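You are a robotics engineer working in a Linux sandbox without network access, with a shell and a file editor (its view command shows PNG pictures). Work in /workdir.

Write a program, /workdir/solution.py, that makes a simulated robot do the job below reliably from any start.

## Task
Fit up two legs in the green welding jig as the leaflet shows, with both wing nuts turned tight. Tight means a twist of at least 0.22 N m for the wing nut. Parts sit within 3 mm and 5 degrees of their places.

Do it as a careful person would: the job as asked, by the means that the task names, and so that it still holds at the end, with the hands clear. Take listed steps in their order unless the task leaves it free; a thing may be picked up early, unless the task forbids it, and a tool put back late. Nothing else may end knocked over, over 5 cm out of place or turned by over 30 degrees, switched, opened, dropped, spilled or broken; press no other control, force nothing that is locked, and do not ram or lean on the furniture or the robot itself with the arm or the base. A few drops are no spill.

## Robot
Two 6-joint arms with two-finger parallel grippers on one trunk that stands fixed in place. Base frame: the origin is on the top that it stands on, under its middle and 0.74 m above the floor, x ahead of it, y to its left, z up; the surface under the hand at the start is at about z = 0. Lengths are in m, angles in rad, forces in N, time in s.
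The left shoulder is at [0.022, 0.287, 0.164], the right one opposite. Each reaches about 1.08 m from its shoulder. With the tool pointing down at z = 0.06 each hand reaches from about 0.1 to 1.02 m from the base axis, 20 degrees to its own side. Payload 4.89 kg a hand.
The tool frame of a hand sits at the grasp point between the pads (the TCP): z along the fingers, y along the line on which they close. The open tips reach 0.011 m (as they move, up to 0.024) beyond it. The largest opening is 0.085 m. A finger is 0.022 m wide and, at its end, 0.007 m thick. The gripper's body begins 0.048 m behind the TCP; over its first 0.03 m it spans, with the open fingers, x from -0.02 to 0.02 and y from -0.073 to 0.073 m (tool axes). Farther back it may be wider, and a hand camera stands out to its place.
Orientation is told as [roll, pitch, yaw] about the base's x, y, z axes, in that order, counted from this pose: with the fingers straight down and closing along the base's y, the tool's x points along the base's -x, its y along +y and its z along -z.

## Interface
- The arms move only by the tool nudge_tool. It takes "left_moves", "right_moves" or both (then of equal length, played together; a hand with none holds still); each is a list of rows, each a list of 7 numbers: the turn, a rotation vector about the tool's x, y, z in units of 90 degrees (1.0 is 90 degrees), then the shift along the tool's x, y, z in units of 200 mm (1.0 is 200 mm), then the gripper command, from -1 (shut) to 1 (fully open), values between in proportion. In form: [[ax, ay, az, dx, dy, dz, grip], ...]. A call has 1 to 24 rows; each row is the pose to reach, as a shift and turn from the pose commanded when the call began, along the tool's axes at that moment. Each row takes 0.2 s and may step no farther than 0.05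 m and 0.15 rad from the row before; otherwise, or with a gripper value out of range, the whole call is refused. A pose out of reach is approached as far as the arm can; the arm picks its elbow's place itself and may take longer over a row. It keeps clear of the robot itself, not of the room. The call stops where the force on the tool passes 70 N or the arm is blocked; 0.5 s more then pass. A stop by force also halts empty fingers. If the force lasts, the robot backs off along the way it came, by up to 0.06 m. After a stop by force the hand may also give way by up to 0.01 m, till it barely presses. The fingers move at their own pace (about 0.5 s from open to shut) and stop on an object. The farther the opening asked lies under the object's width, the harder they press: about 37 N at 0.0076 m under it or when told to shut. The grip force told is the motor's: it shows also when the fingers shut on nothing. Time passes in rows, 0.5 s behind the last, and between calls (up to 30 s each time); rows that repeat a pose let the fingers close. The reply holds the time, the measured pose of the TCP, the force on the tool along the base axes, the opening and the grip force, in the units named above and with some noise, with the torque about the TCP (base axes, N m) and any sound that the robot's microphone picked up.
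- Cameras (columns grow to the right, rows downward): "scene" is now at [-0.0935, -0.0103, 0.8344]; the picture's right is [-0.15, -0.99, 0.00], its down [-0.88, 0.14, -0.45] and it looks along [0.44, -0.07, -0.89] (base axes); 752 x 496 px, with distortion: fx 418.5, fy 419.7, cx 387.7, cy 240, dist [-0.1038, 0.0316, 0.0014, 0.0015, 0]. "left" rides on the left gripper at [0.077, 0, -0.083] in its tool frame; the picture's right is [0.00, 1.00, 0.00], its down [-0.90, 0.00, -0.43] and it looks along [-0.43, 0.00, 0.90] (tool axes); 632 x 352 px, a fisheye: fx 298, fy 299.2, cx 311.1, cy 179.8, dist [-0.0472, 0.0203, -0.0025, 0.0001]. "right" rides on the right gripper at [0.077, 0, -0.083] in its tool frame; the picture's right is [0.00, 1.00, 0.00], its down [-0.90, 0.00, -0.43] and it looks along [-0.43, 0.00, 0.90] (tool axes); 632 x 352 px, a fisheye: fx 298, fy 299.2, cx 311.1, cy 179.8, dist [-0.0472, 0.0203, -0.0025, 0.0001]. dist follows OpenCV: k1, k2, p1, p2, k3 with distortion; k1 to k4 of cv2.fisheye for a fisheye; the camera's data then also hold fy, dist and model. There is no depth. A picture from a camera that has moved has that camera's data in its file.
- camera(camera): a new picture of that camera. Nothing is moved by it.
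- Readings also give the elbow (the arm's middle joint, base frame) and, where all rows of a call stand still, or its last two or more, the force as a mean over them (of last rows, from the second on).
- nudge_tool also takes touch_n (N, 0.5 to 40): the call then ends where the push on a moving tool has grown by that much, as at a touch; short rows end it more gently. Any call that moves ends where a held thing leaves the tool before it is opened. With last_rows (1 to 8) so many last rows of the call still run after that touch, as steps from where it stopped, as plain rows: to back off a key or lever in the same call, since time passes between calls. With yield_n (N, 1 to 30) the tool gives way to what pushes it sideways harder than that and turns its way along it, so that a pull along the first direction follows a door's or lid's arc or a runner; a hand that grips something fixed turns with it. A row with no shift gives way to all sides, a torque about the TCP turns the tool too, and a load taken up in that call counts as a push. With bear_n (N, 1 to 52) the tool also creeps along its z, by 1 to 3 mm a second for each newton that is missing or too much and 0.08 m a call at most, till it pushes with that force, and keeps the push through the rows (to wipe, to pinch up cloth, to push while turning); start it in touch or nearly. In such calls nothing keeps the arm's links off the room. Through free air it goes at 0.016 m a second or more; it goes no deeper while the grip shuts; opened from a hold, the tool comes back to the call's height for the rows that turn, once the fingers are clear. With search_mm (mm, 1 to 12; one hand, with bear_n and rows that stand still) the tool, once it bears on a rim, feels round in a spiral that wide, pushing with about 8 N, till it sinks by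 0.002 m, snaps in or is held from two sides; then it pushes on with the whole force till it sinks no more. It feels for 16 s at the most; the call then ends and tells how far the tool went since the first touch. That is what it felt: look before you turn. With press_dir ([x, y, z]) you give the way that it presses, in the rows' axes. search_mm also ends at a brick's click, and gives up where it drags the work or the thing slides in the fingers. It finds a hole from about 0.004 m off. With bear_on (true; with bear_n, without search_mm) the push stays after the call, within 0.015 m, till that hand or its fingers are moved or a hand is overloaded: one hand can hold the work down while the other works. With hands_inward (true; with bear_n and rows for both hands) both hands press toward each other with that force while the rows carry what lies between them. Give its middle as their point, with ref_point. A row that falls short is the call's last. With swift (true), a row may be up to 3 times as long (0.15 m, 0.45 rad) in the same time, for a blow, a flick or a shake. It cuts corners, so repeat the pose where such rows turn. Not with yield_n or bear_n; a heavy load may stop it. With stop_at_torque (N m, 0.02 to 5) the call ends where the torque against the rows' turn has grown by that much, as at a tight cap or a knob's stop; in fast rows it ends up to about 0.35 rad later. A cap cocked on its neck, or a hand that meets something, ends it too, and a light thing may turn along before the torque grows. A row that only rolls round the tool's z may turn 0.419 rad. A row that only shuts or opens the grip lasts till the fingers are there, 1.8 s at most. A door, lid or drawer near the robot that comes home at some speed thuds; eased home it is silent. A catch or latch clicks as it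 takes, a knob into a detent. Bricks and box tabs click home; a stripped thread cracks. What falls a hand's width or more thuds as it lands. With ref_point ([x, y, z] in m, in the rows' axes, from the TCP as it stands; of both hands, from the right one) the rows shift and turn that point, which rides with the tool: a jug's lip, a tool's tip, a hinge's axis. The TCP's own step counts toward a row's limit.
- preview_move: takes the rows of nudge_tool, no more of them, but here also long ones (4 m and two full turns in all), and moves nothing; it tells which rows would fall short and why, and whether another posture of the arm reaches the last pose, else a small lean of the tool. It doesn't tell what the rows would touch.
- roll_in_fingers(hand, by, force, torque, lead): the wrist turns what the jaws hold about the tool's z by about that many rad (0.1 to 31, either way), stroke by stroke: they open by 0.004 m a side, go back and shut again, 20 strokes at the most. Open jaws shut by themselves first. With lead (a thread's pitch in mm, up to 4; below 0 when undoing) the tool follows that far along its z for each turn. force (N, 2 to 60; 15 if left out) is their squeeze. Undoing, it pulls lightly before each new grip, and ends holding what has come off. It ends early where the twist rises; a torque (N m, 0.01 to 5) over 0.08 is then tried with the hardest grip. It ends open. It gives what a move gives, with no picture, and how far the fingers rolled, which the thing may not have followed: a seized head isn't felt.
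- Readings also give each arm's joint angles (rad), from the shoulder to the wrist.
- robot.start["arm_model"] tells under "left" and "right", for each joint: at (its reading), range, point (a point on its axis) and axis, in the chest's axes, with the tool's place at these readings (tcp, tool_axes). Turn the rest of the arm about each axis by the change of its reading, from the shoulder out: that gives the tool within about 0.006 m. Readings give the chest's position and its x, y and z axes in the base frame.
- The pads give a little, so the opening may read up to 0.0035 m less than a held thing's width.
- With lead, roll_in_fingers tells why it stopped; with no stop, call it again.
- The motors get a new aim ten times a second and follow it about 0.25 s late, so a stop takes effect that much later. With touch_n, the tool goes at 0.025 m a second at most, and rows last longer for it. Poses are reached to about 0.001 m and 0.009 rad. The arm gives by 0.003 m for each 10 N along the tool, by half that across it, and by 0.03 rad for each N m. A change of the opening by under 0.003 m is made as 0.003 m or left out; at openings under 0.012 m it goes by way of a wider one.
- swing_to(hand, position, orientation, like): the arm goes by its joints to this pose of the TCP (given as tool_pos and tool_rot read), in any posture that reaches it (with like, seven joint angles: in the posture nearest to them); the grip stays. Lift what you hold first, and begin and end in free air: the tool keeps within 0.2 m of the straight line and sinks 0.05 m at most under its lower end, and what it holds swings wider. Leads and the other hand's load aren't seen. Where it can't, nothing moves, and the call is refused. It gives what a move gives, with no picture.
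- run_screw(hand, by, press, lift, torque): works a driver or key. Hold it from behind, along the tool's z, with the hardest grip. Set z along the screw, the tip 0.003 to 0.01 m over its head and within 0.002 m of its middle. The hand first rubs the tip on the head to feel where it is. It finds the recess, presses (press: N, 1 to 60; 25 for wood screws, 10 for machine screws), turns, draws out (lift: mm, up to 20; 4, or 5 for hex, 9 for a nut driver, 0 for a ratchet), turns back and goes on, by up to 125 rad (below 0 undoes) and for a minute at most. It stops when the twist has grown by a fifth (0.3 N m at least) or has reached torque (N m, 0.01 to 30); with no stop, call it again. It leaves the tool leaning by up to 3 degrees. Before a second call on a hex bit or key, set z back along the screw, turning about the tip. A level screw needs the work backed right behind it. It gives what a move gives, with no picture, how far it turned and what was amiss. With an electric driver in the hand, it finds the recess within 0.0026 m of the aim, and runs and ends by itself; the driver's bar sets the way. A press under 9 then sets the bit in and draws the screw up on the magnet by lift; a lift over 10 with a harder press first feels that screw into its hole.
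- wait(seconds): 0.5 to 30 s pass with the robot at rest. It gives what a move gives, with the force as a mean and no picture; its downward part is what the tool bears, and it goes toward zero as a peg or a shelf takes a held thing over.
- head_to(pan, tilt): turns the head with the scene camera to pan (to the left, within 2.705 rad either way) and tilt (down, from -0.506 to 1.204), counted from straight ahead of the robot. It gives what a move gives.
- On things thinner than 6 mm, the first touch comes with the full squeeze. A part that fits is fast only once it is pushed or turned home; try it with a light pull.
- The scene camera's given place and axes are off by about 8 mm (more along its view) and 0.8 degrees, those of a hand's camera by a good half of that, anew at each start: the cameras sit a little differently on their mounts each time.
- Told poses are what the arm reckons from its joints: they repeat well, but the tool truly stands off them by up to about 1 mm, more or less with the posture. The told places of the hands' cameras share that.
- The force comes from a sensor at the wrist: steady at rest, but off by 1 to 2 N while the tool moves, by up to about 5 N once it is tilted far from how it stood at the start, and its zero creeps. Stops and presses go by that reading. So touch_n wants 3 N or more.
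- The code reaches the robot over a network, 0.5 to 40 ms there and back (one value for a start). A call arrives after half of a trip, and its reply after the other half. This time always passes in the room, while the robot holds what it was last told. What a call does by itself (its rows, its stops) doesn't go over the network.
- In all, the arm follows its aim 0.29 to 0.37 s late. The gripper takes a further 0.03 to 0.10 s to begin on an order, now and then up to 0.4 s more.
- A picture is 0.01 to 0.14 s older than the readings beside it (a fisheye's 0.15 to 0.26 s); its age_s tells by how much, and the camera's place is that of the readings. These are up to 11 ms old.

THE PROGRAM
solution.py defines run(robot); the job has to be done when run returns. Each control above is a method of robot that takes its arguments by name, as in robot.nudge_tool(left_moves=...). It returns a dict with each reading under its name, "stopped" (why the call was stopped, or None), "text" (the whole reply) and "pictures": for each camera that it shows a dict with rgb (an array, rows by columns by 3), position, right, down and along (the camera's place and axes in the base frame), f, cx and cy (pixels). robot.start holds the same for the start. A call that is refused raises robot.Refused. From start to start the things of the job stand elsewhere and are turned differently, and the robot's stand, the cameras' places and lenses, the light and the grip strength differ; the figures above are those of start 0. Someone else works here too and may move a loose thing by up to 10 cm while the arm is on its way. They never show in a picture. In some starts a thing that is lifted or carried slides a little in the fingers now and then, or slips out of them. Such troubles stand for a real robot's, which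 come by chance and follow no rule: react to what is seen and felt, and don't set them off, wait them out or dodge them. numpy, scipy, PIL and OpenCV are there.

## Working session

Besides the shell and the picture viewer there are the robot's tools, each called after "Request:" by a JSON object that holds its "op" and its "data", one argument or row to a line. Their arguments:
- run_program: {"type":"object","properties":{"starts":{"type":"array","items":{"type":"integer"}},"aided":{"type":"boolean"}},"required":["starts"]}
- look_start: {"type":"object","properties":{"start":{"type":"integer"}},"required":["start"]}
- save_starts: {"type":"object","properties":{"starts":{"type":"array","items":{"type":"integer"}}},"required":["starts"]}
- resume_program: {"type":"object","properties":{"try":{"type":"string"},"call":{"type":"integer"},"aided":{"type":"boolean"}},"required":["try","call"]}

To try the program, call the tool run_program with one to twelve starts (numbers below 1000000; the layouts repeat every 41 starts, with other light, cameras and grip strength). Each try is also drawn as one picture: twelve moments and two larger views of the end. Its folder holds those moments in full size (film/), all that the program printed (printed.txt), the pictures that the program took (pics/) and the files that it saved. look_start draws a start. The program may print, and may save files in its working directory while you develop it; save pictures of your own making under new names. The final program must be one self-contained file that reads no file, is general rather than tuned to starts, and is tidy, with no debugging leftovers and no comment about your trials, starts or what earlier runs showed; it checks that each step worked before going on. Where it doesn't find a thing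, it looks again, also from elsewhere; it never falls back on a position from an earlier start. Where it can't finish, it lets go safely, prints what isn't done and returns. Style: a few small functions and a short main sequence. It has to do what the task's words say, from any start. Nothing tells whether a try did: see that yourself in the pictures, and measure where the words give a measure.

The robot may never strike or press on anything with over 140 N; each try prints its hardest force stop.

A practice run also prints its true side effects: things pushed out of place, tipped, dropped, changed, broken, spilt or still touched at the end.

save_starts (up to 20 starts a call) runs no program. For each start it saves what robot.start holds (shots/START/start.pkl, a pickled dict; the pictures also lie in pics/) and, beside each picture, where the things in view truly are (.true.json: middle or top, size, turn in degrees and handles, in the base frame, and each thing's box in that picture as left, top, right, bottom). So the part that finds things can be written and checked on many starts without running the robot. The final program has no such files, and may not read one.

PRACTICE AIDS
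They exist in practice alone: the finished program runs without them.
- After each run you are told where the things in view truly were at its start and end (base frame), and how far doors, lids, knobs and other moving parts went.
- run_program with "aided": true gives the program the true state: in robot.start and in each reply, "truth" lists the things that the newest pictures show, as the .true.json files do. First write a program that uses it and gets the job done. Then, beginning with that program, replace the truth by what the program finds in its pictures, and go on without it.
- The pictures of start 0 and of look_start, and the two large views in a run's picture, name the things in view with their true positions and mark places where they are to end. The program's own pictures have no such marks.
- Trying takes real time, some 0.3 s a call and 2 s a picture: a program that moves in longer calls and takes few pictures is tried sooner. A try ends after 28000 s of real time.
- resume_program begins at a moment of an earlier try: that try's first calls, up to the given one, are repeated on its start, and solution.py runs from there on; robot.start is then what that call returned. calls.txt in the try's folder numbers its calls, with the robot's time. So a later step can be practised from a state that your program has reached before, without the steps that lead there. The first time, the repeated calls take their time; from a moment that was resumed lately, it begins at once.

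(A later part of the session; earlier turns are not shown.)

```bash
cd /workdir; wc -l src/*.py dev/*.py; cat src/a_geo.py src/b_vis.py
```

```text
   54 src/a_geo.py
  167 src/b_vis.py
  146 src/c_arm.py
  169 src/d_model.py
  173 src/e_cell.py
  160 src/f_plan.py
  289 src/g_act.py
   23 dev/base.py
   47 dev/e1.py
   25 dev/e2.py
   11 dev/e3.py
   24 dev/e4.py
    7 dev/e5.py
   43 dev/hook.py
 1338 total
"""Fit up two legs in the welding jig: plates, short bars, bridges, wing nuts, long bars."""
import contextlib
import functools
import itertools
from dataclasses import dataclass, replace

import cv2
import numpy as np
from numpy import pi
from numpy.linalg import inv, norm
from scipy.ndimage import map_coordinates
from scipy.optimize import least_squares
from scipy.spatial.distance import cdist
from scipy.spatial.transform import Rotation

MM = 0.001


class Trouble(Exception):
    """A step did not work out."""


# ---------------------------------------------------------------- poses (4 x 4 matrices)

def pose(x=0.0, y=0.0, z=0.0, rx=0.0, ry=0.0, rz=0.0):
    """A shift, and a turn given as a rotation vector."""
    T = np.eye(4)
    T[:3, :3], T[:3, 3] = Rotation.from_rotvec([rx, ry, rz]).as_matrix(), (x, y, z)
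    return T


def vector(T):
    """The six numbers that pose() would make T from."""
    return np.r_[T[:3, 3], Rotation.from_matrix(T[:3, :3]).as_rotvec()]


def apply(T, points):
    return np.asarray(points) @ T[:3, :3].T + T[:3, 3]


def heading(T):
    """Which way the frame's y axis points, as a turn about the vertical."""
    return np.arctan2(-T[0, 1], T[1, 1])


def apart(A, B):
    return norm(A[:2, 3] - B[:2, 3])


def raised(T, height):
    return pose(z=height) @ T


DOWN = pose(ry=pi)


# ---------------------------------------------------------------- pictures

GREY, GREEN, RED, WARM, ANY = range(5)
ANY_MIX = np.array([1, 0.4, 0.5], np.float32)


class View:
    """A picture with its camera. `error` is how the camera truly sits on its mount; `balls` hide what is behind."""

    def __init__(self, picture, error=np.eye(4), balls=np.zeros((0, 4))):
        self.told = pose(*picture["position"])
        axes = np.transpose([picture["right"], picture["down"], picture["along"]])
        self.told[:3, :3] = Rotation.from_matrix(axes).as_matrix()
        self.pose, self.lens = self.told @ error, picture
        r, g, b = cv2.split(cv2.GaussianBlur(picture["rgb"].astype(np.float32), (0, 0), 0.7))
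        light = cv2.GaussianBlur((r + g + b) / 3, (0, 0), 20) + 20
        self.layers = np.array([(r + g + b) / 3, 2 * g - r - b, r - g, r - b]) / light
        self.clear = np.ones(r.shape, np.uint8)
        if picture["model"] == "fisheye":
            self.clear = cv2.circle(self.clear * 0, (round(picture["cx"]), round(picture["cy"])), 305, 1, -1)
        centres = apply(inv(self.pose), balls[:, :3])
        for spot, size in zip(self.pixels(centres), picture["f"] * balls[:, 3] / norm(centres, axis=1)):
            cv2.circle(self.clear, (round(spot[0]), round(spot[1])), round(size) + 3, 0, -1)
        self.clear[:3] = self.clear[-3:] = self.clear[:, :3] = self.clear[:, -3:] = 0

    def pixels(self, points):
        """Columns and rows of points that are given in the camera's frame."""
        x, y, z = np.moveaxis(points, -1, 0)
        k = self.lens["dist"]
        if self.lens["model"] == "fisheye":
            r = np.hypot(x, y) + 1e-9
            angle = np.minimum(np.arctan2(r, z), 1.4)
            scale = angle * np.polyval([*k[3::-1], 1], angle ** 2) / r
            u, v = x * scale, y * scale
        else:
            x, y = x / z, y / z
            r2 = x * x + y * y
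            scale = np.polyval([k[4], k[1], k[0], 1], r2)
            u = x * scale + 2 * k[2] * x * y + k[3] * (r2 + 2 * x * x)
            v = y * scale + 2 * k[3] * x * y + k[2] * (r2 + 2 * y * y)
        return np.stack([u * self.lens["f"] + self.lens["cx"], v * self.lens["fy"] + self.lens["cy"]], -1)

    def shows(self, pixels):
        column, row = np.moveaxis(np.clip(pixels, 0, np.array(self.clear.shape[::-1]) - 1).astype(int), -1, 0)
        return self.clear[row, column] > 0

    def colours(self, points):
        """The layers at those of the points that are in sight."""
        spots = self.pixels(apply(inv(self.pose), points))
        column, row = spots[self.shows(spots)].round().astype(int).T
        return self.layers[:, row, column]

    def slopes(self, layer, xs, ys, height):
        """The edges of a layer as seen from above, for things at this height, and how well each spot is seen."""
        x, y = np.meshgrid(xs, ys, indexing="ij")
        points = apply(inv(self.pose), np.stack([x, y, np.full_like(x, height)], -1))
        pixels = self.pixels(points).astype(np.float32)
        flats = [cv2.remap(image, pixels, None, cv2.INTER_LINEAR)
                 for image in (self.layers[:3] * ANY_MIX[:, None, None] if layer == ANY else self.layers[[layer]])]
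        slope = np.array([cv2.Sobel(flat, -1, 0, 1) + 1j * cv2.Sobel(flat, -1, 1, 0) for flat in flats]) / 8
        slope = (slope ** 2).sum(0) if layer == ANY else slope[0]
        steep = (self.pose[2, 3] - height) / norm(points, axis=-1)
        return (slope / (abs(slope) + (0.001 if layer == ANY else 0.03)),
                cv2.erode(self.shows(pixels).astype(np.uint8), None) * steep ** 6)


def outline(corners, layer, facing=0, spacing=3.0, sign=1, closed=True):
    """Edge points along a flat polygon (mm), as rows: point, way along, way out, layer, sign, facing.

    The layer is higher inside the polygon (lower with sign -1); with ANY, all changes of colour count.
    With facing -1 a point counts only from a camera on the inner side of its edge.
    """
    corners, rows = np.array(corners, float), []
    normal = np.cross(corners, np.roll(corners, -1, 0)).sum(0)
    for a, b in list(zip(corners, np.roll(corners, -1, 0)))[:None if closed else -1]:
        along, count = (b - a) / norm(b - a), max(1, round(norm(b - a) / spacing) - 1)
        out = np.cross(along, normal / norm(normal))
        rows += [[*(a + (b - a) * (k + 1) / (count + 1)) * MM, *along, *out, layer, sign, facing] for k in range(count)]
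    return np.array(rows)


def rectangle(x0, x1, y0, y1, z):
    return [(x0, y0, z), (x1, y0, z), (x1, y1, z), (x0, y1, z)]


def circle(radius, z, count):
    return [(radius * np.cos(a), radius * np.sin(a), z) for a in np.arange(count) * 2 * pi / count]


def moved(T, edges):
    return np.c_[apply(T, edges[:, :3]), edges[:, 3:6] @ T[:3, :3].T, edges[:, 6:9] @ T[:3, :3].T, edges[:, 9:]]


def nearby_edges(view, edges, reach):
    """For model edges in the camera's frame: where the picture's edges lie, their normals and strengths."""
    points = edges[:, :3]
    at = view.pixels(points)
    along = view.pixels(points + edges[:, 3:6] * 1e-4) - at
    along /= norm(along, axis=1, keepdims=True) + 1e-12
    out = along[:, ::-1] * (1, -1)
    out *= np.sign(((view.pixels(points + edges[:, 6:9] * 1e-4) - at) * out).sum(1))[:, None]
    steps = np.arange(-reach - 1, reach + 1.1, 0.25)
    spots = at[:, None, None] + along[:, None, None] * [[[-1]], [[0]], [[1]]] + out[:, None, None] * steps[:, None]
    profiles = np.array([map_coordinates(layer, [spots[..., 1], spots[..., 0]], order=1).mean(1)
                         for layer in view.layers])
    drops = profiles[..., :-6] - profiles[..., 6:]
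    drops = np.array([*drops * edges[:, 10:11], norm(drops[:3] * ANY_MIX[:, None, None], axis=0)])
    drop = drops[edges[:, 9].astype(int), np.arange(len(edges))]
    best = (drop * (1 - 0.5 * (steps[3:-3] / (reach + 1)) ** 2)).argmax(1)
    strength = drop[np.arange(len(edges)), best] * (best > 0) * (best < drop.shape[1] - 1)
    counts = view.shows(at) & (edges[:, 11] * (points * edges[:, 6:9]).sum(1) <= 0)
    return counts, at + out * steps[best + 3, None], out, np.clip(strength / 0.08 - 0.3, 0, 1) * counts


def fit_edges(views, edges, place, spread, reaches=(6, 3, 2)):
    """Find the numbers n, each within about `spread` of 0, for which place(n, view) lays a model
    on the pictures' edges. Returns them with the share of the model that the pictures bear out."""
    def misses(n, found):
        return [((view.pixels(apply(place(n * spread, view), edges[:, :3])) - at) * out).sum(1) * weight
                for view, (_, at, out, weight) in zip(views, found)]

    def cost(n, found):
        miss = np.concatenate(misses(n, found))
        return np.r_[miss / (1 + (miss / (0.2 * reach)) ** 2) ** 0.4, n]

    n = np.zeros(len(spread))
    for reach in reaches:
        found = [nearby_edges(view, moved(place(n * spread, view), edges), reach) for view in views]
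        n = least_squares(cost, n, args=(found,), max_nfev=12).x
    good = sum((f[3] * (abs(miss) < f[3])).sum() for f, miss in zip(found, misses(n, found)))
    return n * spread, good / max(sum(f[0].sum() for f in found), len(edges) / 3)


def refine(views, edges, T, spread, reaches=(6, 3, 2)):
    """Adjust the pose T of a model to the pictures, by about `spread` along and about its own axes."""
    n, support = fit_edges(views, edges, lambda n, v: inv(v.pose) @ T @ pose(*n), np.array(spread), reaches)
    return T @ pose(*n), support


@functools.lru_cache(150)
def seen_from_above(views, layer, height, grid):
    """The slopes that several pictures agree on."""
    seen = [view.slopes(layer, np.arange(*grid[0]), np.arange(*grid[1]), height) for view in views]
    mean = sum(slope * weight for slope, weight in seen) / (sum(weight for _, weight in seen) + 0.005)
    return np.array([mean.real, mean.imag], np.float32)


def detect(views, edges, turns, area, cell=2 * MM, most=6):
    """The best matches of a model that is shifted and turned over area (x0, x1, y0, y1): [(score, pose)]."""
    margin = int(np.hypot(edges[:, 0], edges[:, 1]).max() / cell) // 20 * 20 + 21
    grid = tuple((a - margin * cell, b + margin * cell, cell) for a, b in (area[:2], area[2:]))
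    slopes = [seen_from_above(tuple(views), int(edge[9]), round(edge[2], 3), grid) for edge in edges]
    rows, columns = np.array(slopes[0].shape[1:]) - 2 * margin
    scores = np.zeros((len(turns), rows, columns), np.float32)
    for score, turn in zip(scores, turns):
        turned = moved(pose(rz=turn), edges)
        out = np.exp(1j * np.arctan2(turned[:, 7], turned[:, 6]))
        weights = np.where(edges[:, 9] == ANY, out ** 2, -out * edges[:, 10]) / len(edges)
        for (i, j), slope, weight in zip(margin + np.round(turned[:, :2] / cell).astype(int), slopes, weights):
            cv2.scaleAdd(slope[0, i:i + rows, j:j + columns], weight.real, score, score)
            cv2.scaleAdd(slope[1, i:i + rows, j:j + columns], weight.imag, score, score)
    best = scores.max(0)
    peaks = np.argwhere((best == cv2.dilate(best, np.ones((11, 11)))) & (best > 0.2))
    return sorted(((best[i, j], pose(area[0] + i * cell, area[2] + j * cell, rz=turns[scores[:, i, j].argmax()]))
                   for i, j in peaks), key=lambda match: -match[0])[:most]
```

```bash
cd /workdir; cat src/c_arm.py src/d_model.py
```

```text
# ---------------------------------------------------------------- the arms

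JOINT_LOW = np.array([-2.96, -1.65, 0.05, -1.15, 0.3, -3.06])
JOINT_HIGH = np.array([2.96, 1.95, 2.8, 4.76, 2.85, 3.06])
MAX_GAP = 0.0853
EMPTY = np.zeros((0, 4))


def finger_reach(gap):
    """How far the finger tips stand beyond the TCP at this opening."""
    return np.sqrt(0.0575 ** 2 - (gap / 2 - 0.00565) ** 2) - 0.033


def rod(a, b, radius, count):
    """Balls (x, y, z, radius) in a row from a to b."""
    return np.c_[np.linspace(a, b, count), np.full(count, radius)]


def placed(T, balls):
    return np.c_[apply(T, balls[:, :3]), balls[:, 3]]


@functools.cache
def hand_balls(gap):
    """The gripper with its camera, in the tool frame."""
    tip, balls = finger_reach(gap), []
    for side in (1, -1):
        for out, back, wide, radius in ((3.5, 3.5, 7.5, 3.5), (6.5, 13, 5, 6.5), (6.5, 26, 5, 6.5),
                                        (8, 46, 11, 8), (22, 50, 8, 9)):
            y, z = side * (gap / 2 + out * MM), tip - back * MM
            balls.append(rod((-wide * MM, y, z), (wide * MM, y, z), radius * MM, 3))
        balls.append(rod((0, side * (gap / 2 + 0.026), tip - 0.062), (0, side * 0.053, -0.07), 0.018, 2))
    balls += [rod((0, -0.02, -0.07), (0, 0.02, -0.07), 0.025, 2), rod((0, 0, -0.115), (0, 0, -0.2), 0.042, 3),
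              rod((-0.042, 0, -0.098), (0.08, 0, -0.096), 0.025, 4)]
    return np.vstack(balls)


def posture(side, T):
    """Joint angles and link balls of an arm (side 1 is left, -1 right) with its tool at T."""
    base, up = np.array([0.06, 0.42, 0.164]), np.array([0, 0, 1.0])
    mirror = np.array([1, side, 1])
    x, z = T[:3, 0] * mirror, T[:3, 2] * mirror
    wrist = T[:3, 3] * mirror - 0.242 * z
    dx, dy, _ = wrist - base
    swing = np.arctan2(dy, dx) + np.arcsin(min(1, 0.134 / np.hypot(dx, dy)))
    ahead, across = np.array([np.cos(swing), np.sin(swing), 0]), np.array([-np.sin(swing), np.cos(swing), 0])
    neck = np.cross(z, across) / (norm(np.cross(z, across)) + 1e-9)
    knuckle = wrist - 0.1 * neck + 0.134 * across
    out, high = (knuckle - base) @ ahead, (knuckle - base) @ up
    bend = np.arccos(np.clip((out ** 2 + high ** 2 - 0.425 ** 2 - 0.392 ** 2) / (2 * 0.425 * 0.392), -1, 1))
    lean = np.arctan2(out, high) - np.arctan2(0.392 * np.sin(bend), 0.425 + 0.392 * np.cos(bend))
    joints = np.array([-swing, lean, bend, lean + bend - np.arctan2(-neck[2], neck @ ahead),
                       np.arccos(-z @ across), np.arctan2(x @ np.cross(z, neck), -x @ neck)])
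    elbow = base + 0.425 * (np.sin(lean) * ahead + np.cos(lean) * up)
    balls = np.vstack([rod(base - 0.14 * up, base + 0.06 * up, 0.092, 4),
                       rod(base - 0.07 * across, base - 0.145 * across, 0.083, 3),
                       rod(base - 0.138 * across, elbow - 0.138 * across, 0.058, 8), rod(elbow, knuckle, 0.052, 8),
                       rod(knuckle - 0.134 * across, wrist, 0.05, 2)])
    balls[:, 1] *= side
    return joints, balls


class Arm:
    """One arm: its readings, and straight moves of its tool."""

    def __init__(self, robot, name):
        self.robot, self.name, self.side = robot, name, 1 if name == "left" else -1
        self.opening, self.lens_error, self.jig, self.load = MAX_GAP, np.eye(4), None, EMPTY
        self.park, self.away = pose(0.42, 0.47 * self.side, 0.37) @ DOWN, True
        self.fixtures, self.blocked = None, []
        self.read(robot.start)
        self.aim = self.tool

    def read(self, reply):
        self.tool = pose(*reply[self.name + "_tool_pos"])
        self.tool[:3, :3] = Rotation.from_euler("xyz", reply[self.name + "_tool_rot"]).as_matrix() @ DOWN[:3, :3]
        self.gap, self.force = reply[self.name + "_finger_gap"], np.array(reply[self.name + "_force"])
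        self.torque, self.stopped = np.array(reply[self.name + "_wrist_torque"]), reply["stopped"]

    def nudge(self, steps, **options):
        """Play shifts and turns that count from the present aim."""
        grip = float(np.clip(2 * self.opening / MAX_GAP - 1, -1, 1))
        rows = [[*(step[3:] / (pi / 2)), *(step[:3] / 0.2), grip] for step in np.array(steps, float)]
        try:
            self.read(self.robot.nudge_tool(**{self.name + "_moves": rows}, **options))
        except self.robot.Refused as refusal:
            raise Trouble(f"a move was refused ({refusal})") from None
        self.aim = self.tool if self.stopped or "bear_n" in options else self.aim @ pose(*steps[-1])

    def follow(self, poses, **options):
        """Go through closely spaced poses; True if the last was reached."""
        while poses:
            steps = [vector(inv(self.aim) @ T) for T in poses[:24]]
            count = next((k for k, step in enumerate(steps) if norm(step[3:]) > 2.6), len(steps))
            self.nudge(steps[:count], **options)
            miss, poses = vector(inv(poses[count - 1]) @ self.tool), poses[count:]
            if self.stopped or norm(miss[:3]) > 4 * MM or norm(miss[3:]) > 0.04:
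                self.aim = self.tool
                return False
            self.aim = self.aim @ pose(*miss * (0.3 if norm(miss[:3]) < 1.2 * MM else 0.8))
        return True

    def move(self, goal, step=0.03, spin=0.12, **options):
        return self.follow(between(self.aim, goal, step, spin), **options)

    def stay(self, rows, **options):
        self.nudge(np.zeros((rows, 6)), **options)

    def grip(self, opening):
        self.opening = opening
        self.stay(2)

    def rest(self, seconds=0.5):
        self.read(self.robot.wait(seconds=seconds))

    def look(self):
        self.rest()
        fingers = hand_balls(self.gap)
        return View(self.robot.camera(camera=self.name)["pictures"][self.name], self.lens_error,
                    placed(self.tool, fingers[fingers[:, 2] > -0.075]))


def between(A, B, step=0.03, spin=0.12):
    """Poses along the straight line from A to B, without A."""
    way = vector(inv(A) @ B)
    count = int(max(norm(way[:3]) / step, norm(way[3:]) / spin)) + 1
    return [A @ pose(*way * k / count) for k in range(1, count + 1)]


def swing(side, A, B):
    """Poses from A to B that take the wrist round the arm's base and keep the last joint within its range."""
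    def polar(T):
        x, y, _ = T[:3, 3] - 0.242 * T[:3, 2] - (0.06, 0.42 * side, 0)
        angle = np.arctan2(y, x)
        return np.array([np.hypot(x, y), angle, T[2, 3], posture(side, T)[0][5], *(pose(rz=-angle) @ T)[:3, 2]])

    a, b, poses = polar(A), polar(B), []
    count = int(max(norm(vector(inv(A) @ B)[:3]) / 0.036, (abs(b - a)[[1, 3]].sum() + norm((b - a)[4:])) / 0.13)) + 1
    for radius, angle, z, roll, *way in np.linspace(a, b, count + 1)[1:-1]:
        lean = Rotation.align_vectors([way], [(0, 0, -1)])[0].as_rotvec()
        T = pose(0.06, 0.42 * side, rz=angle) @ pose(radius, 0, 0, *lean) @ DOWN @ pose(z=0.242)
        T[2, 3] = z
        poses.append(T @ pose(rz=side * (posture(side, T)[0][5] - roll)))
    return [*poses, B]


# ---------------------------------------------------------------- the jig and its parts (figures in mm)

def box(x0, x1, y0, y1, z0, z1, turn=np.eye(4)):
    """A box as the pose of its middle and its half sizes."""
    low, high = np.array([x0, y0, z0]) * MM, np.array([x1, y1, z1]) * MM
    return turn @ pose(*(low + high) / 2), (high - low) / 2


def block(length, width, height):
    return box(-length / 2, length / 2, -width / 2, width / 2, 0, height)


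def face(length, width, z, layer, spacing):
    return outline(rectangle(-length / 2, length / 2, -width / 2, width / 2, z), layer, spacing=spacing)


def spot(x=0, y=0, z=0, degrees=0):
    return pose(x * MM, y * MM, z * MM, rz=np.radians(degrees))


def jig_edges():
    edges = [outline(rectangle(-77.3, 77.3, -154.8, 154.8, 12), GREEN, -1, 8)]
    for s in (1, -1):
        edges += [outline(rectangle(-13.5, 24.5, 58 * s, 96 * s, 24), RED, -1, 4),
                  outline(rectangle(-46, -25.2, 31.8 * s, 48.4 * s, 24), RED, 0, 5),
                  outline(rectangle(34.4, 51.1, 107.6 * s, 128.4 * s, 24), RED, 0, 5)]
    return np.vstack(edges)


def jig_boxes():
    boxes = [block(155, 310, 12)]
    for s in (1, -1):
        boxes += [box(x0, x1, *sorted((y0 * s, y1 * s)), 0, top) for x0, x1, y0, y1, top in (
            (33, 58, 24, 50, 54), (-52, -25, 25, 55, 32), (28, 58, 107, 135, 32), (-14, 25, 58, 96, 24),
            (-29, -15, 97, 111, 30), (1, 10, 72, 82, 57), (22, 52, 30, 61, 29))]
    return boxes


def wing_edges():
    wing = [(8, 3), (16, 6), (20, 15), (18.6, 21.5), (15.5, 23.3), (12.5, 22), (7.5, 12)]
    return np.vstack([outline([(-1.6, s * r, h) for r, h in wing], GREY, 0, 2, closed=False) for s in (1, -1)])


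def nut_end_edges(z, root, tip):
    """The hub's end at height z, and the rims of the wings from root to tip (radius, height)."""
    hub = outline(circle(8.2, z, 20), GREY)
    wing = [(-1.9, *root), (1.9, *root), (1.9, *tip), (-1.9, *tip)]
    return np.vstack([hub[abs(hub[:, 0]) > 2.5 * MM], outline(circle(4.5, z, 10), GREY, sign=-1),
                      *(outline(np.multiply(wing, (1, s, 1)), GREY, spacing=2) for s in (1, -1))])


def bridge_side_edges():
    half = [(60, 20), (60, 12), (28.5, 12), (28.5, 7), (24, 0), (16, 0), (16, 12)]
    return outline([(s * x, 11, z) for s in (1, -1) for x, z in half[::s]], RED, spacing=4)


def bridge_feet_edges():
    foot, end = [(16, 11), (24, 11), (35, 0), (24, -11), (16, -11)], [(32, 11), (60, 11), (60, -11), (32, -11)]
    return np.vstack([*(outline([(s * x, y, 0) for x, y in foot], ANY) for s in (1, -1)),
                      *(outline([(s * x, y, 12) for x, y in end], RED, spacing=5, closed=False) for s in (1, -1)),
                      outline(circle(4.5, 12, 8), RED, sign=-1)])


@dataclass(eq=False)
class Rest:
    """A way of lying: the pose over a spot on the table, the edges that then show, the equal turns in a full one,
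    how unsure a sighting is along and about the thing's own axes, and the lean from which it then falls upright."""
    pose: np.ndarray
    edges: np.ndarray
    turns: int
    play: tuple = (0.002, 0.002, 0.0001, 0.001, 0.001, 0.15)
    lean: np.ndarray = None

    def perched(self, T=np.eye(4)):
        """The same side up, but raised and tipped by T, on a ground of any colour."""
        edges = self.edges.copy()
        edges[edges[:, 9] == GREY, 9] = ANY
        return Rest(T @ self.pose, edges, self.turns, (0.002, 0.002, 0.002, 0.05, 0.05, 0.05))


@dataclass(eq=False)
class Grip:
    """The point to pinch with y along the closing line, the width there, and how far the tips go beyond it;
    whether it serves in the jig, and how steep the closing line may end."""
    frame: np.ndarray
    width: float
    bite: float
    places: bool = True
    slope: float = 0.3


@dataclass(eq=False)
class Kind:
    """A thing's frame is at the middle of its underside as it stands in the jig. That is its first rest.
    The `askew` rests need something to lean on, or luck."""
    name: str
    count: int
    boxes: list
    rests: list
    grips: tuple = ()
    askew: tuple = ()


@dataclass(eq=False)
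class Thing:
    kind: Kind
    rest: Rest
    pose: np.ndarray
    lost: bool = False
    tight: bool = False

    @property
    def top(self):
        return apply(self.pose, self.rest.edges[:, :3].mean(0))

    @property
    def perched(self):
        return self.rest not in self.kind.rests

    @property
    def side(self):
        """The rest on the table that has the same side up."""
        return max(self.kind.rests, key=lambda rest: rest.pose[2, :3] @ self.pose[2, :3])


UPRIGHT, FLAT = np.eye(4), spot(-60, z=8) @ pose(ry=pi / 2)
JIG = Kind("jig", 1, jig_boxes(), [Rest(UPRIGHT, jig_edges(), 1)])
LEAFLET = Kind("leaflet", 1, [box(0, 60, -212, 212, 0, 300, pose(ry=0.47)), box(110, 200, -212, 212, 0, 220)],
               [Rest(UPRIGHT, outline([(50, 210, 98), (0, 210, 0), (0, -210, 0), (50, -210, 98)], GREY, 0, 16,
                                      closed=False), 1)])
STAND = Kind("plate stand", 1, [block(150, 60, 8), block(110, 20, 23)], [])
BLOCK = Kind("post block", 1, [block(120, 56, 28)], [Rest(UPRIGHT, face(120, 56, 28, WARM, 6), 2)])
PLATE = Kind("fixing plate", 2, [block(56, 56, 3)],
             [Rest(spot(z=z), face(56, 56, 3, GREY, 5), 4) for z in (0, 18)],
             tuple(Grip(spot(z=1.5, degrees=turn), 56 * MM, bite * MM, bite == 8) for bite in (8, 2) for turn in (0, 90)))
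SHORT_BAR = Kind("short bar", 4, [block(77, 16, 16)], [Rest(UPRIGHT, face(77, 16, 16, GREY, 4), 2)],
                 (*(Grip(spot(x, z=8), 16 * MM, 3.5 * MM, x == 0) for x in (0, 22, -22)),
                  Grip(spot(z=8, degrees=90), 77 * MM, 5 * MM, False)),
                 (Rest(UPRIGHT, face(77, 21.5, 9, GREY, 4), 2),))
BRIDGE = Kind("clamp bridge", 2, [box(-60, 60, -11, 11, 12, 20), block(72, 22, 12)],
              [Rest(UPRIGHT, face(120, 22, 20, RED, 5), 2),
               Rest(spot(y=10, z=11) @ pose(rx=pi / 2), bridge_side_edges(), 1,
                    (0.002, 0.0001, 0.002, 0.001, 0.06, 0.001), spot(y=-11) @ pose(rx=0.54) @ spot(y=11)),
               Rest(spot(z=20) @ pose(rx=pi), bridge_feet_edges(), 2,
                    lean=spot(60) @ pose(ry=1.26) @ spot(-60, z=-12))],
              (*(Grip(spot(x, z=16.5), 22 * MM, 4.5 * MM, x == 0) for x in (0, 22, -22, 42, -42)),
               *(Grip(spot(x, 9, 16) @ pose(rx=pi / 2), 8 * MM, 2.5 * MM, False, 0.9) for x in (0, 45, -45))))
NUT = Kind("wing nut", 2, [block(17, 17, 12), box(-3, 3, -20, 20, 3, 23.5)],
           [Rest(UPRIGHT, nut_end_edges(11, (12, 22), (19, 22)), 2),
            Rest(spot(-12, z=8.4) @ pose(ry=pi / 2), wing_edges(), 1, (0.0001, 0.002, 0.002, 0.08, 0.005, 0.2))],
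           (Grip(spot(z=7, degrees=90), 16.8 * MM, 4 * MM), Grip(spot(4, z=15), 40 * MM, 3.2 * MM, False),
            Grip(spot(-6.9, z=5.6) @ pose(rx=pi / 2), 11.2 * MM, 1.6 * MM, False)),
           (Rest(spot(z=21) @ pose(rx=pi), nut_end_edges(0, (10, 4), (18, 11)), 2),))
LONG_BAR = Kind("long bar", 2, [block(16, 16, 120)],
                [Rest(UPRIGHT, face(15, 15, 120, ANY, 2), 4),
                 Rest(FLAT, moved(inv(FLAT), face(120, 16, 16, GREY, 4)), 2,
                      (0.0001, 0.002, 0.002, 0.03, 0.001, 0.001)),
                 Rest(spot(z=5), face(15, 15, 120, ANY, 2), 4)],
                (*(Grip(spot(z=106, degrees=turn), 16 * MM, 12 * MM) for turn in (0, 90)),
                 *(Grip(spot(z=z), 16 * MM, 4 * MM, False) for z in (60, 14))),
                (Rest(FLAT, moved(inv(FLAT), face(120, 21.5, 9, GREY, 4)), 2),))

STEPS = [*((PLATE, spot(5.5, 77 * s, 24)) for s in (1, -1)),
         *((SHORT_BAR, place) for s in (1, -1) for place in (spot(-6.7, 40 * s, 24), spot(42.5, 89.2 * s, 24, 90))),
         *((BRIDGE, spot(5.5, 77 * s, 27.7, 45 * s)) for s in (1, -1)),
         *((NUT, spot(5.5, 77 * s, 47.7)) for s in (1, -1)),
         *((LONG_BAR, spot(42.5, 40 * s, 24)) for s in (1, -1))]
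```

```bash
cd /workdir; cat src/e_cell.py src/f_plan.py
```

```text
# ---------------------------------------------------------------- what is where, and ways through it

MAST = np.vstack([rod((0, 0, 0.02), (0.04, 0, 0.07), 0.058, 2), rod((0, 0, 0.1), (-0.15, 0, 0.75), 0.035, 14)])
OVERVIEWS = [(0.42, 0.3, 0.33, 0), (0.36, 0.3, 0.3, -2.2), (0.3, 0.05, 0.3, -1.57), (0.3, 0, 0.3, 0),
             (0.36, 0.2, 0.3, 1.57), (0.33, 0.15, 0.3, 2.2)]
JIG_VIEWS = [(0, 0.03, 0.18, 1.57), (0, 0, 0.12, 0), (0, -0.03, 0.18, -1.57)]
TABLE = (0, 0.62, -0.68, 0.68)


def ball_gap(a, b):
    return (cdist(a[:, :3], b[:, :3]) - a[:, 3:] - b[:, 3]).min()


class Room:
    """The things on the table as obstacles."""

    def __init__(self, things):
        boxes = [(inv(thing.pose @ T), half) for thing in things for T, half in thing.kind.boxes]
        self.frames = np.reshape([frame for frame, _ in boxes], (-1, 4, 4))
        self.halves = np.reshape([half for _, half in boxes], (-1, 3))

    def gap(self, balls):
        local = balls[:, :3] @ self.frames[:, :3, :3].transpose(0, 2, 1) + self.frames[:, None, :3, 3]
        return (norm(np.maximum(abs(local) - self.halves[:, None], 0), axis=2) - balls[:, 3]).min(initial=1)


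def clearance(arm, T, gap, room, load=EMPTY, margin=0.0, slack=0.1):
    """The room to spare round an arm with its tool at T, beyond the least that it needs; below 0 it doesn't fit."""
    joints, links = posture(arm.side, T)
    if (joints < JOINT_LOW + slack).any() or (joints > JOINT_HIGH - slack).any():
        return -1
    hand = hand_balls(round(gap, 3))
    hand = placed(T, np.vstack([hand + np.outer(np.clip(-hand[:, 2] * 0.06, 0.0015, 0.006), (0, 0, 0, 1)), load]))
    moving = np.vstack([hand, links[7:] + (0, 0, 0, 0.012)])
    bulky = moving[moving[:, 3] > 0.015]
    from_robot = min(ball_gap(moving, arm.fixtures), ball_gap(np.vstack([hand, links[-2:]]), links[:15]))
    return min(room.gap(moving) - margin, (bulky[:, 2] - bulky[:, 3]).min(), 0.4 * from_robot)


class Cell:
    """The robot and what it knows of the table."""

    def __init__(self, robot):
        self.robot, self.things, self.fitted = robot, [], []
        self.held, self.doubt, self.dice = None, 0.0, np.random.default_rng(0)
        self.arms = [Arm(robot, "left"), Arm(robot, "right")]
        for arm, other in itertools.permutations(self.arms):
            arm.fixtures = np.vstack([MAST, posture(other.side, other.park)[1], placed(other.park, hand_balls(0))])

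    def room(self, *but):
        return Room([thing for thing in self.things + self.fitted if thing not in but and not thing.lost])

    def clashes(self, thing):
        """Whether a thing is thought to be where another one is."""
        middle = np.r_[(thing.pose @ thing.kind.boxes[0][0])[:3, 3], MM]
        return Room(self.fitted).gap(middle[None]) < 0 or any(
            other.kind is thing.kind and other is not thing and not other.lost and norm(thing.top - other.top) < 0.013
            for other in self.things + self.fitted)

    def route(self, arm, A, B, *but):
        """Up, over and down from A to B, no higher than is needed; None if there is no clear way."""
        def clear(poses, margin):
            return all(clearance(arm, T, arm.opening, room, arm.load, margin, 0) > 0 for T in poses)

        def climb(T, height):
            ways = ((0, 0, 1), T[:3, 2] / T[2, 2], (0.6, 0, 1), (2, 0, 1))
            tops = (pose(*np.multiply(way, max(height - T[2, 3], 0))) @ T for way in ways)
            return next((top for top in tops if clear([top], 0.018) and clear(between(T, top), 0)), None)

        room, (low, high) = self.room(*but), sorted((A[2, 3], B[2, 3]))
        for height in np.r_[np.arange(high, 0.45, 0.03), np.arange(high - 0.04, low - 0.04, -0.04)]:
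            up, down = climb(A, height), climb(B, height)
            if up is not None and down is not None and clear(over := swing(arm.side, up, down), 0.018):
                return [up, *over, B]
        return None

    def travel(self, arm, goal, *but):
        for other in self.arms:
            if other is not arm and other.away and goal is not arm.park:
                self.travel(other, other.park)
        arm.away, way = True, self.route(arm, arm.aim, goal, *but)
        if not way and arm.move(raised(arm.aim, 0.05), step=0.01, touch_n=15):
            way = self.route(arm, arm.aim, goal, *but)
        if not way or not arm.follow([T for A, B in zip([arm.aim, *way], way) for T in between(A, B, 0.045, 0.145)]):
            raise Trouble(arm.stopped or f"the {arm.name} arm did not get through")
        arm.away = goal is not arm.park

    def view_from(self, arm, goal):
        self.travel(arm, goal)
        return arm.look()

    def overviews(self, arm):
        arm.opening, views = 0, []
        for x, y, z, turn in OVERVIEWS:
            dx, dy = self.dice.uniform(-1, 1, 2) * min(self.doubt, 0.08)
            with contextlib.suppress(Trouble):
                views.append(self.view_from(arm, pose(x + dx, y * arm.side + dy, z, rz=turn * arm.side) @ DOWN))
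        return views

    def calibrate(self, arm, views):
        """Find where the jig is by this arm's reckoning, and how its camera sits."""
        edges = JIG.rests[0].edges
        found = [match for view in views
                 for match in detect([view], edges[::2], np.arange(-0.7, 0.71, 0.05), (0.15, 0.5, -0.3, 0.3), 4 * MM)]
        if not found:
            raise Trouble("the jig was not found")
        jig = max(found, key=lambda match: match[0])[1]
        views += [self.view_from(arm, jig @ pose(x, y * arm.side, z, rz=turn * arm.side) @ DOWN)
                  for x, y, z, turn in JIG_VIEWS]
        n, support = fit_edges(views, edges, lambda n, v: inv(v.told @ pose(*n[:6])) @ jig @ pose(n[6], n[7], rz=n[8]),
                               np.array([0.006] * 3 + [0.015] * 3 + [0.01, 0.01, 0.03]), (16, 8, 4, 2, 2))
        dbg('CAL', arm.name, max(m[0] for m in found), support, n * 1000)
        if support < 0.7:
            raise Trouble("the jig was not seen clearly")
        arm.lens_error, arm.jig = pose(*n[:6]), jig @ pose(n[6], n[7], rz=n[8])
        for view in views:
            view.pose = view.told @ arm.lens_error

    def survey(self):
        """Look over the whole table with both hands and note where the things are that are not accounted for."""
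        views = []
        for arm in self.arms:
            mine = self.overviews(arm)
            if arm.jig is None:
                self.calibrate(arm, mine)
            views += mine
        self.things = [thing for thing in self.things if thing.kind not in (JIG, LEAFLET, BLOCK)]
        self.things.append(Thing(JIG, None, self.arms[0].jig))
        for kind in (LEAFLET, BLOCK, PLATE, LONG_BAR, BRIDGE, SHORT_BAR, NUT):
            self.note(views, kind, kind.rests, TABLE, {LEAFLET: 0.45, BLOCK: 0.55}.get(kind, 0.7))
        plates = [thing.pose[:2, 3] for thing in self.things if thing.rest is PLATE.rests[1]]
        if len(plates) == 2 and not any(thing.kind is STAND for thing in self.things):
            x, y = plates[1] - plates[0]
            self.things.append(Thing(STAND, None, pose(*sum(plates) / 2, rz=np.arctan2(y, x))))

    def note(self, views, kind, rests, area, least, cell=2 * MM):
        """Add the missing things of a kind that the pictures show well enough in one of these rests."""
        missing = kind.count - sum(thing.kind is kind and not thing.lost for thing in self.things + self.fitted)
        found = find(views, kind, rests, area, cell) if missing else []
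        for merit, thing in sorted(found, key=lambda item: -item[0] - self.doubt / 3 * self.dice.random()):
            x, y, _ = apply(inv(self.arms[0].jig), thing.top)
            under_jig = not thing.perched and abs(x) < 0.075 and abs(y) < 0.15
            dbg('FOUND', kind.name, thing.rest in kind.rests and kind.rests.index(thing.rest), round(merit, 2), thing.top, not self.clashes(thing) and not under_jig)
            if missing and merit > least and not under_jig and not self.clashes(thing):
                self.things.append(thing)
                missing -= 1
        if not missing:
            self.things = [thing for thing in self.things if not (thing.kind is kind and thing.lost)]


def off_colour(views, thing):
    """The share of a part that looks red or green where it should be steel, or not red on a bridge."""
    middle, half = thing.kind.boxes[0]
    inside = apply(thing.pose @ middle, np.random.default_rng(0).uniform(-1, 1, (200, 3)) * (half - 1.5 * MM))
    grey, green, red, _ = np.hstack([view.colours(inside) for view in views])
    wrong = (green > 0.45 * grey) | ((red > 0.6 * grey) != (thing.kind is BRIDGE))
    return wrong.sum() / (len(wrong) + 1) if thing.kind.grips else 0


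def find(views, kind, rests, area, cell):
    """What looks like a thing of this kind: [(merit, thing)]."""
    matches = [(score, rest, T) for rest in rests for score, T in
               detect(views, moved(rest.pose, rest.edges), np.arange(0, 2 * pi / rest.turns, 0.1), area, cell)]
    tried, found = [], []
    for score, rest, T in sorted(matches, key=lambda match: -match[0]):
        if len(tried) < 30 and sum(apart(T, other) < 0.015 for other in tried) < 3:
            tried.append(T)
            T, support = refine(views, rest.edges, T @ rest.pose, rest.play)
            thing = Thing(kind, rest, T)
            found.append(((score + support) / 2 - max(off_colour(views, thing) - 0.15, 0) * 0.7, thing))
    return found


# ---------------------------------------------------------------- choosing a grasp

LEANS = [pose(rx=sideways) @ pose(ry=np.radians(tilt)) @ DOWN @ pose(rz=flip)
         for sideways, tilts in ((0, (0, 15, -15, 30, -30, 35, -35, 45, -45, 55, -55)),
                                 (0.29, (0, 30, -30)), (-0.29, (0, 30, -30))) for tilt in tilts for flip in (0, pi)]
ELBOW_ROOM = 0.012


@dataclass(eq=False)
class Move:
    """An arm takes a thing, with the tool at `hold` in the thing's frame, and lets it go at `goal`.
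    The `result` is how it then lies on the table; there is none for a move into the jig."""
    cost: float
    arm: Arm
    thing: Thing
    grip: Grip
    lean: np.ndarray
    hold: np.ndarray
    goal: np.ndarray
    result: Thing = None


def opening(grip):
    return min(grip.width + ELBOW_ROOM, MAX_GAP)


def hover(T):
    return raised(T, 0.03) @ pose(z=-0.04)


def outer_balls(kind, hold):
    """Small balls all over a held thing, in the tool frame."""
    return np.vstack([placed(inv(hold) @ T, np.array(list(itertools.product(
        *(np.linspace(-h, h, int(h / 0.012) + 2) for h in half), [2 * MM])))) for T, half in kind.boxes])


def grasp(thing, grip, lean, goal):
    """The hold that bites deepest and keeps the finger tips off the table at both ends of a move; and its bite."""
    frame = thing.pose @ grip.frame
    slope = 0 if thing.kind is NUT else np.arcsin(frame[2, 1])
    tips = inv(thing.pose) @ pose(*frame[:3, 3], rz=heading(frame)) @ pose(rx=slope) @ lean
    shifts = np.outer(np.arange(0, 10.1, 0.5), (MM, -MM)).ravel()
    bites = np.full(len(shifts), grip.bite)
    for x, y, z, height in ((T @ tips)[2] for T in (thing.pose, goal)):
        corner = 0.011 * abs(x) + (grip.width / 2 + 0.007) * abs(y)
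        bites = np.minimum(bites, (height - min(1.2 * MM, height / 7) + shifts * x - corner) / -z if z < -0.1 else -1)
    best = (np.minimum(bites, 0.011 - abs(shifts)) - abs(shifts) / 20).argmax()
    return tips @ pose(shifts[best], 0, bites[best] - finger_reach(grip.width)), bites[best]


def strain(arm, T, gap, room):
    """What it costs to have the tool there: it grows with lean, reach and tightness; infinite if it doesn't fit."""
    spare = clearance(arm, T, gap, room)
    if spare < 0 or T[2, 2] > -0.505 or clearance(arm, hover(T), gap, room) < 0:
        return np.inf
    failed = sum(apart(T, other) < 0.02 and norm(vector(inv(T) @ other)[3:]) < 0.1 for other in arm.blocked)
    return 1 + T[2, 2] + 0.7 * apart(T, pose(0.06, 0.42 * arm.side)) ** 3 + 1.5 * np.exp(-spare / 0.004) + failed


def pinches(cell, thing, room, leans):
    """Each (arm, grip, lean) that has room at the thing."""
    for arm, grip, lean in itertools.product(cell.arms, thing.kind.grips, leans):
        if abs((thing.pose @ grip.frame)[2, 1]) < 0.5:
            hold, bite = grasp(thing, grip, lean, thing.pose)
            if bite > 0.8 * MM and strain(arm, thing.pose @ hold, opening(grip), room) < np.inf:
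                yield arm, grip, lean


def moves(cell, thing, goals, in_jig):
    """All ways of taking the thing to one of the goals, the easiest first."""
    around, found = cell.room(thing), []
    there = Room([other for other in cell.things if other is not thing and other.kind is not JIG]) if in_jig else around
    for arm, grip, lean in pinches(cell, thing, around, LEANS[:2] if in_jig else LEANS):
        for extra, goal in goals if grip.places or not in_jig else []:
            hold, bite = grasp(thing, grip, lean, goal)
            start, end = thing.pose @ hold, goal @ hold
            if bite < 0.8 * MM or abs(end[2, 1]) > grip.slope or end[2, 2] > (-0.995 if in_jig else -0.505):
                continue
            cost = extra + strain(arm, start, opening(grip), around) + strain(arm, end, opening(grip), there)
            if cost < np.inf and not (in_jig and thing.kind is NUT and not can_turn(arm, end, there)):
                cost += 0.1 * thing.kind.grips.index(grip) + np.exp(-bite / MM) + 4 * abs(lean[2, 1])
                found.append(Move(cost, arm, thing, grip, lean, hold, goal))
    return sorted(found, key=lambda move: move.cost + cell.doubt * cell.dice.random())


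def can_turn(arm, T, room):
    """Whether the tool has room for a half turn clockwise from T."""
    return all(clearance(arm, T @ pose(rz=turn), 0.055, room) > 0.005 for turn in np.linspace(0, pi, 19))


def free_spots(cell, thing, stance):
    """Goals (extra cost, pose) on bare table for a thing that is to rest in this stance."""
    room, spots = cell.room(thing), []
    need = max(half.max() for _, half in thing.kind.boxes) + 0.02
    for x, y in itertools.product(np.arange(0.12, 0.58, 0.02), np.arange(-0.48, 0.49, 0.02)):
        ball = np.array([[x, y, 0.01, need]])
        spare = min(room.gap(ball), *(ball_gap(ball, arm.fixtures) - 0.08 for arm in cell.arms))
        if spare > 0:
            spots.append((0.3 * apart(pose(x, y), thing.pose) + 0.5 * np.exp(-spare / 0.03), pose(x, y)))
    chosen = []
    for cost, T in sorted(spots, key=lambda item: item[0]):
        if len(chosen) < 8 and all(apart(T, other) > 0.1 for _, other in chosen):
            chosen.append((cost, T))
    return [(cost, T @ pose(rz=turn) @ stance) for cost, T in chosen for turn in np.arange(8) * pi / 4]


def ways(cell, thing, place, stops):
    """Moves that start the thing on its way into the jig, with a stop on the table for each (rest, lean)."""
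    if not stops:
        turns = 12 if thing.kind is NUT else thing.kind.rests[0].turns
        yield from moves(cell, thing, [(0, place @ pose(rz=2 * pi * k / turns)) for k in range(turns)], True)
        return
    start, tried, (rest, lean) = thing.pose, [], stops[0]
    for move in moves(cell, thing, free_spots(cell, thing, rest.pose @ lean), False):
        if not any(move.goal is goal for goal in tried):
            tried.append(move.goal)
            result = Thing(thing.kind, rest, move.goal @ inv(lean))
            thing.pose = result.pose
            onward = next(ways(cell, thing, place, stops[1:]), None)
            thing.pose = start
            if onward:
                yield replace(move, cost=move.cost + onward.cost, result=result)


def next_move(cell, things, place):
    """The easiest next move for one of the things, or None. One that lies badly is first put elsewhere as it is."""
    found, upright = [], things[0].kind.rests[0]
    for skip in (1, 0):
        for thing in things:
            side = thing.side
            stops = [(side, UPRIGHT), (upright, UPRIGHT if side.lean is None else side.lean)][:1 + (side is not upright)]
            if not (skip and thing.perched):
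                found += itertools.islice(ways(cell, thing, place, stops[skip:]), 4)
        if any(move.cost < (1 if move.thing.side is upright else 1.6) for move in found):
            break
    found.sort(key=lambda move: move.cost + cell.doubt * cell.dice.random())
    return next((move for move in found if cell.route(move.arm, move.arm.park, hover(move.thing.pose @ move.hold))), None)


def plan_drag(cell, thing):
    """An arm, a pose with its finger tips on the thing, and the shifts that draw it to a roomier spot."""
    def worth(shifts):
        there = replace(thing, pose=shifts[-1] @ thing.pose)
        choice = len(list(itertools.islice(pinches(cell, there, room, LEANS), 16)))
        rubs = sum(room.gap(placed(shift, balls)) < 0 for shift in shifts)
        return choice ** 0.5 - rubs / 2 - len(shifts) / 20 + 4 * cell.doubt * cell.dice.random()

    room, balls, starts = cell.room(thing), outer_balls(thing.kind, inv(raised(thing.pose, 4 * MM))), []
    for tilt, arm, turn in itertools.product((0, 0.45, -0.45, 0.85, -0.85), cell.arms, np.arange(8) * pi / 4):
        T = pose(*thing.top, rz=turn) @ pose(ry=tilt) @ DOWN @ pose(0.01 * np.sign(tilt), 0, -finger_reach(0))
        if thing.top[2] < 0.1 and clearance(arm, T, 0, room) > 0 and cell.route(arm, arm.park, hover(T)):
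            starts.append((arm, T))
    paths = [between(UPRIGHT, pose(length * np.cos(way), length * np.sin(way)), 0.01)
             for length in (0.03, 0.06, 0.1, 0.15, 0.2) for way in np.arange(16) * pi / 8]
    for shifts, (arm, T) in itertools.product(sorted(paths, key=worth, reverse=True), starts):
        if all(clearance(arm, S, 0, room) > 0 for S in [hover(shifts[-1] @ T), *(shift @ T for shift in shifts)]):
            return arm, T, shifts
    raise Trouble("no way to take it was found")
```

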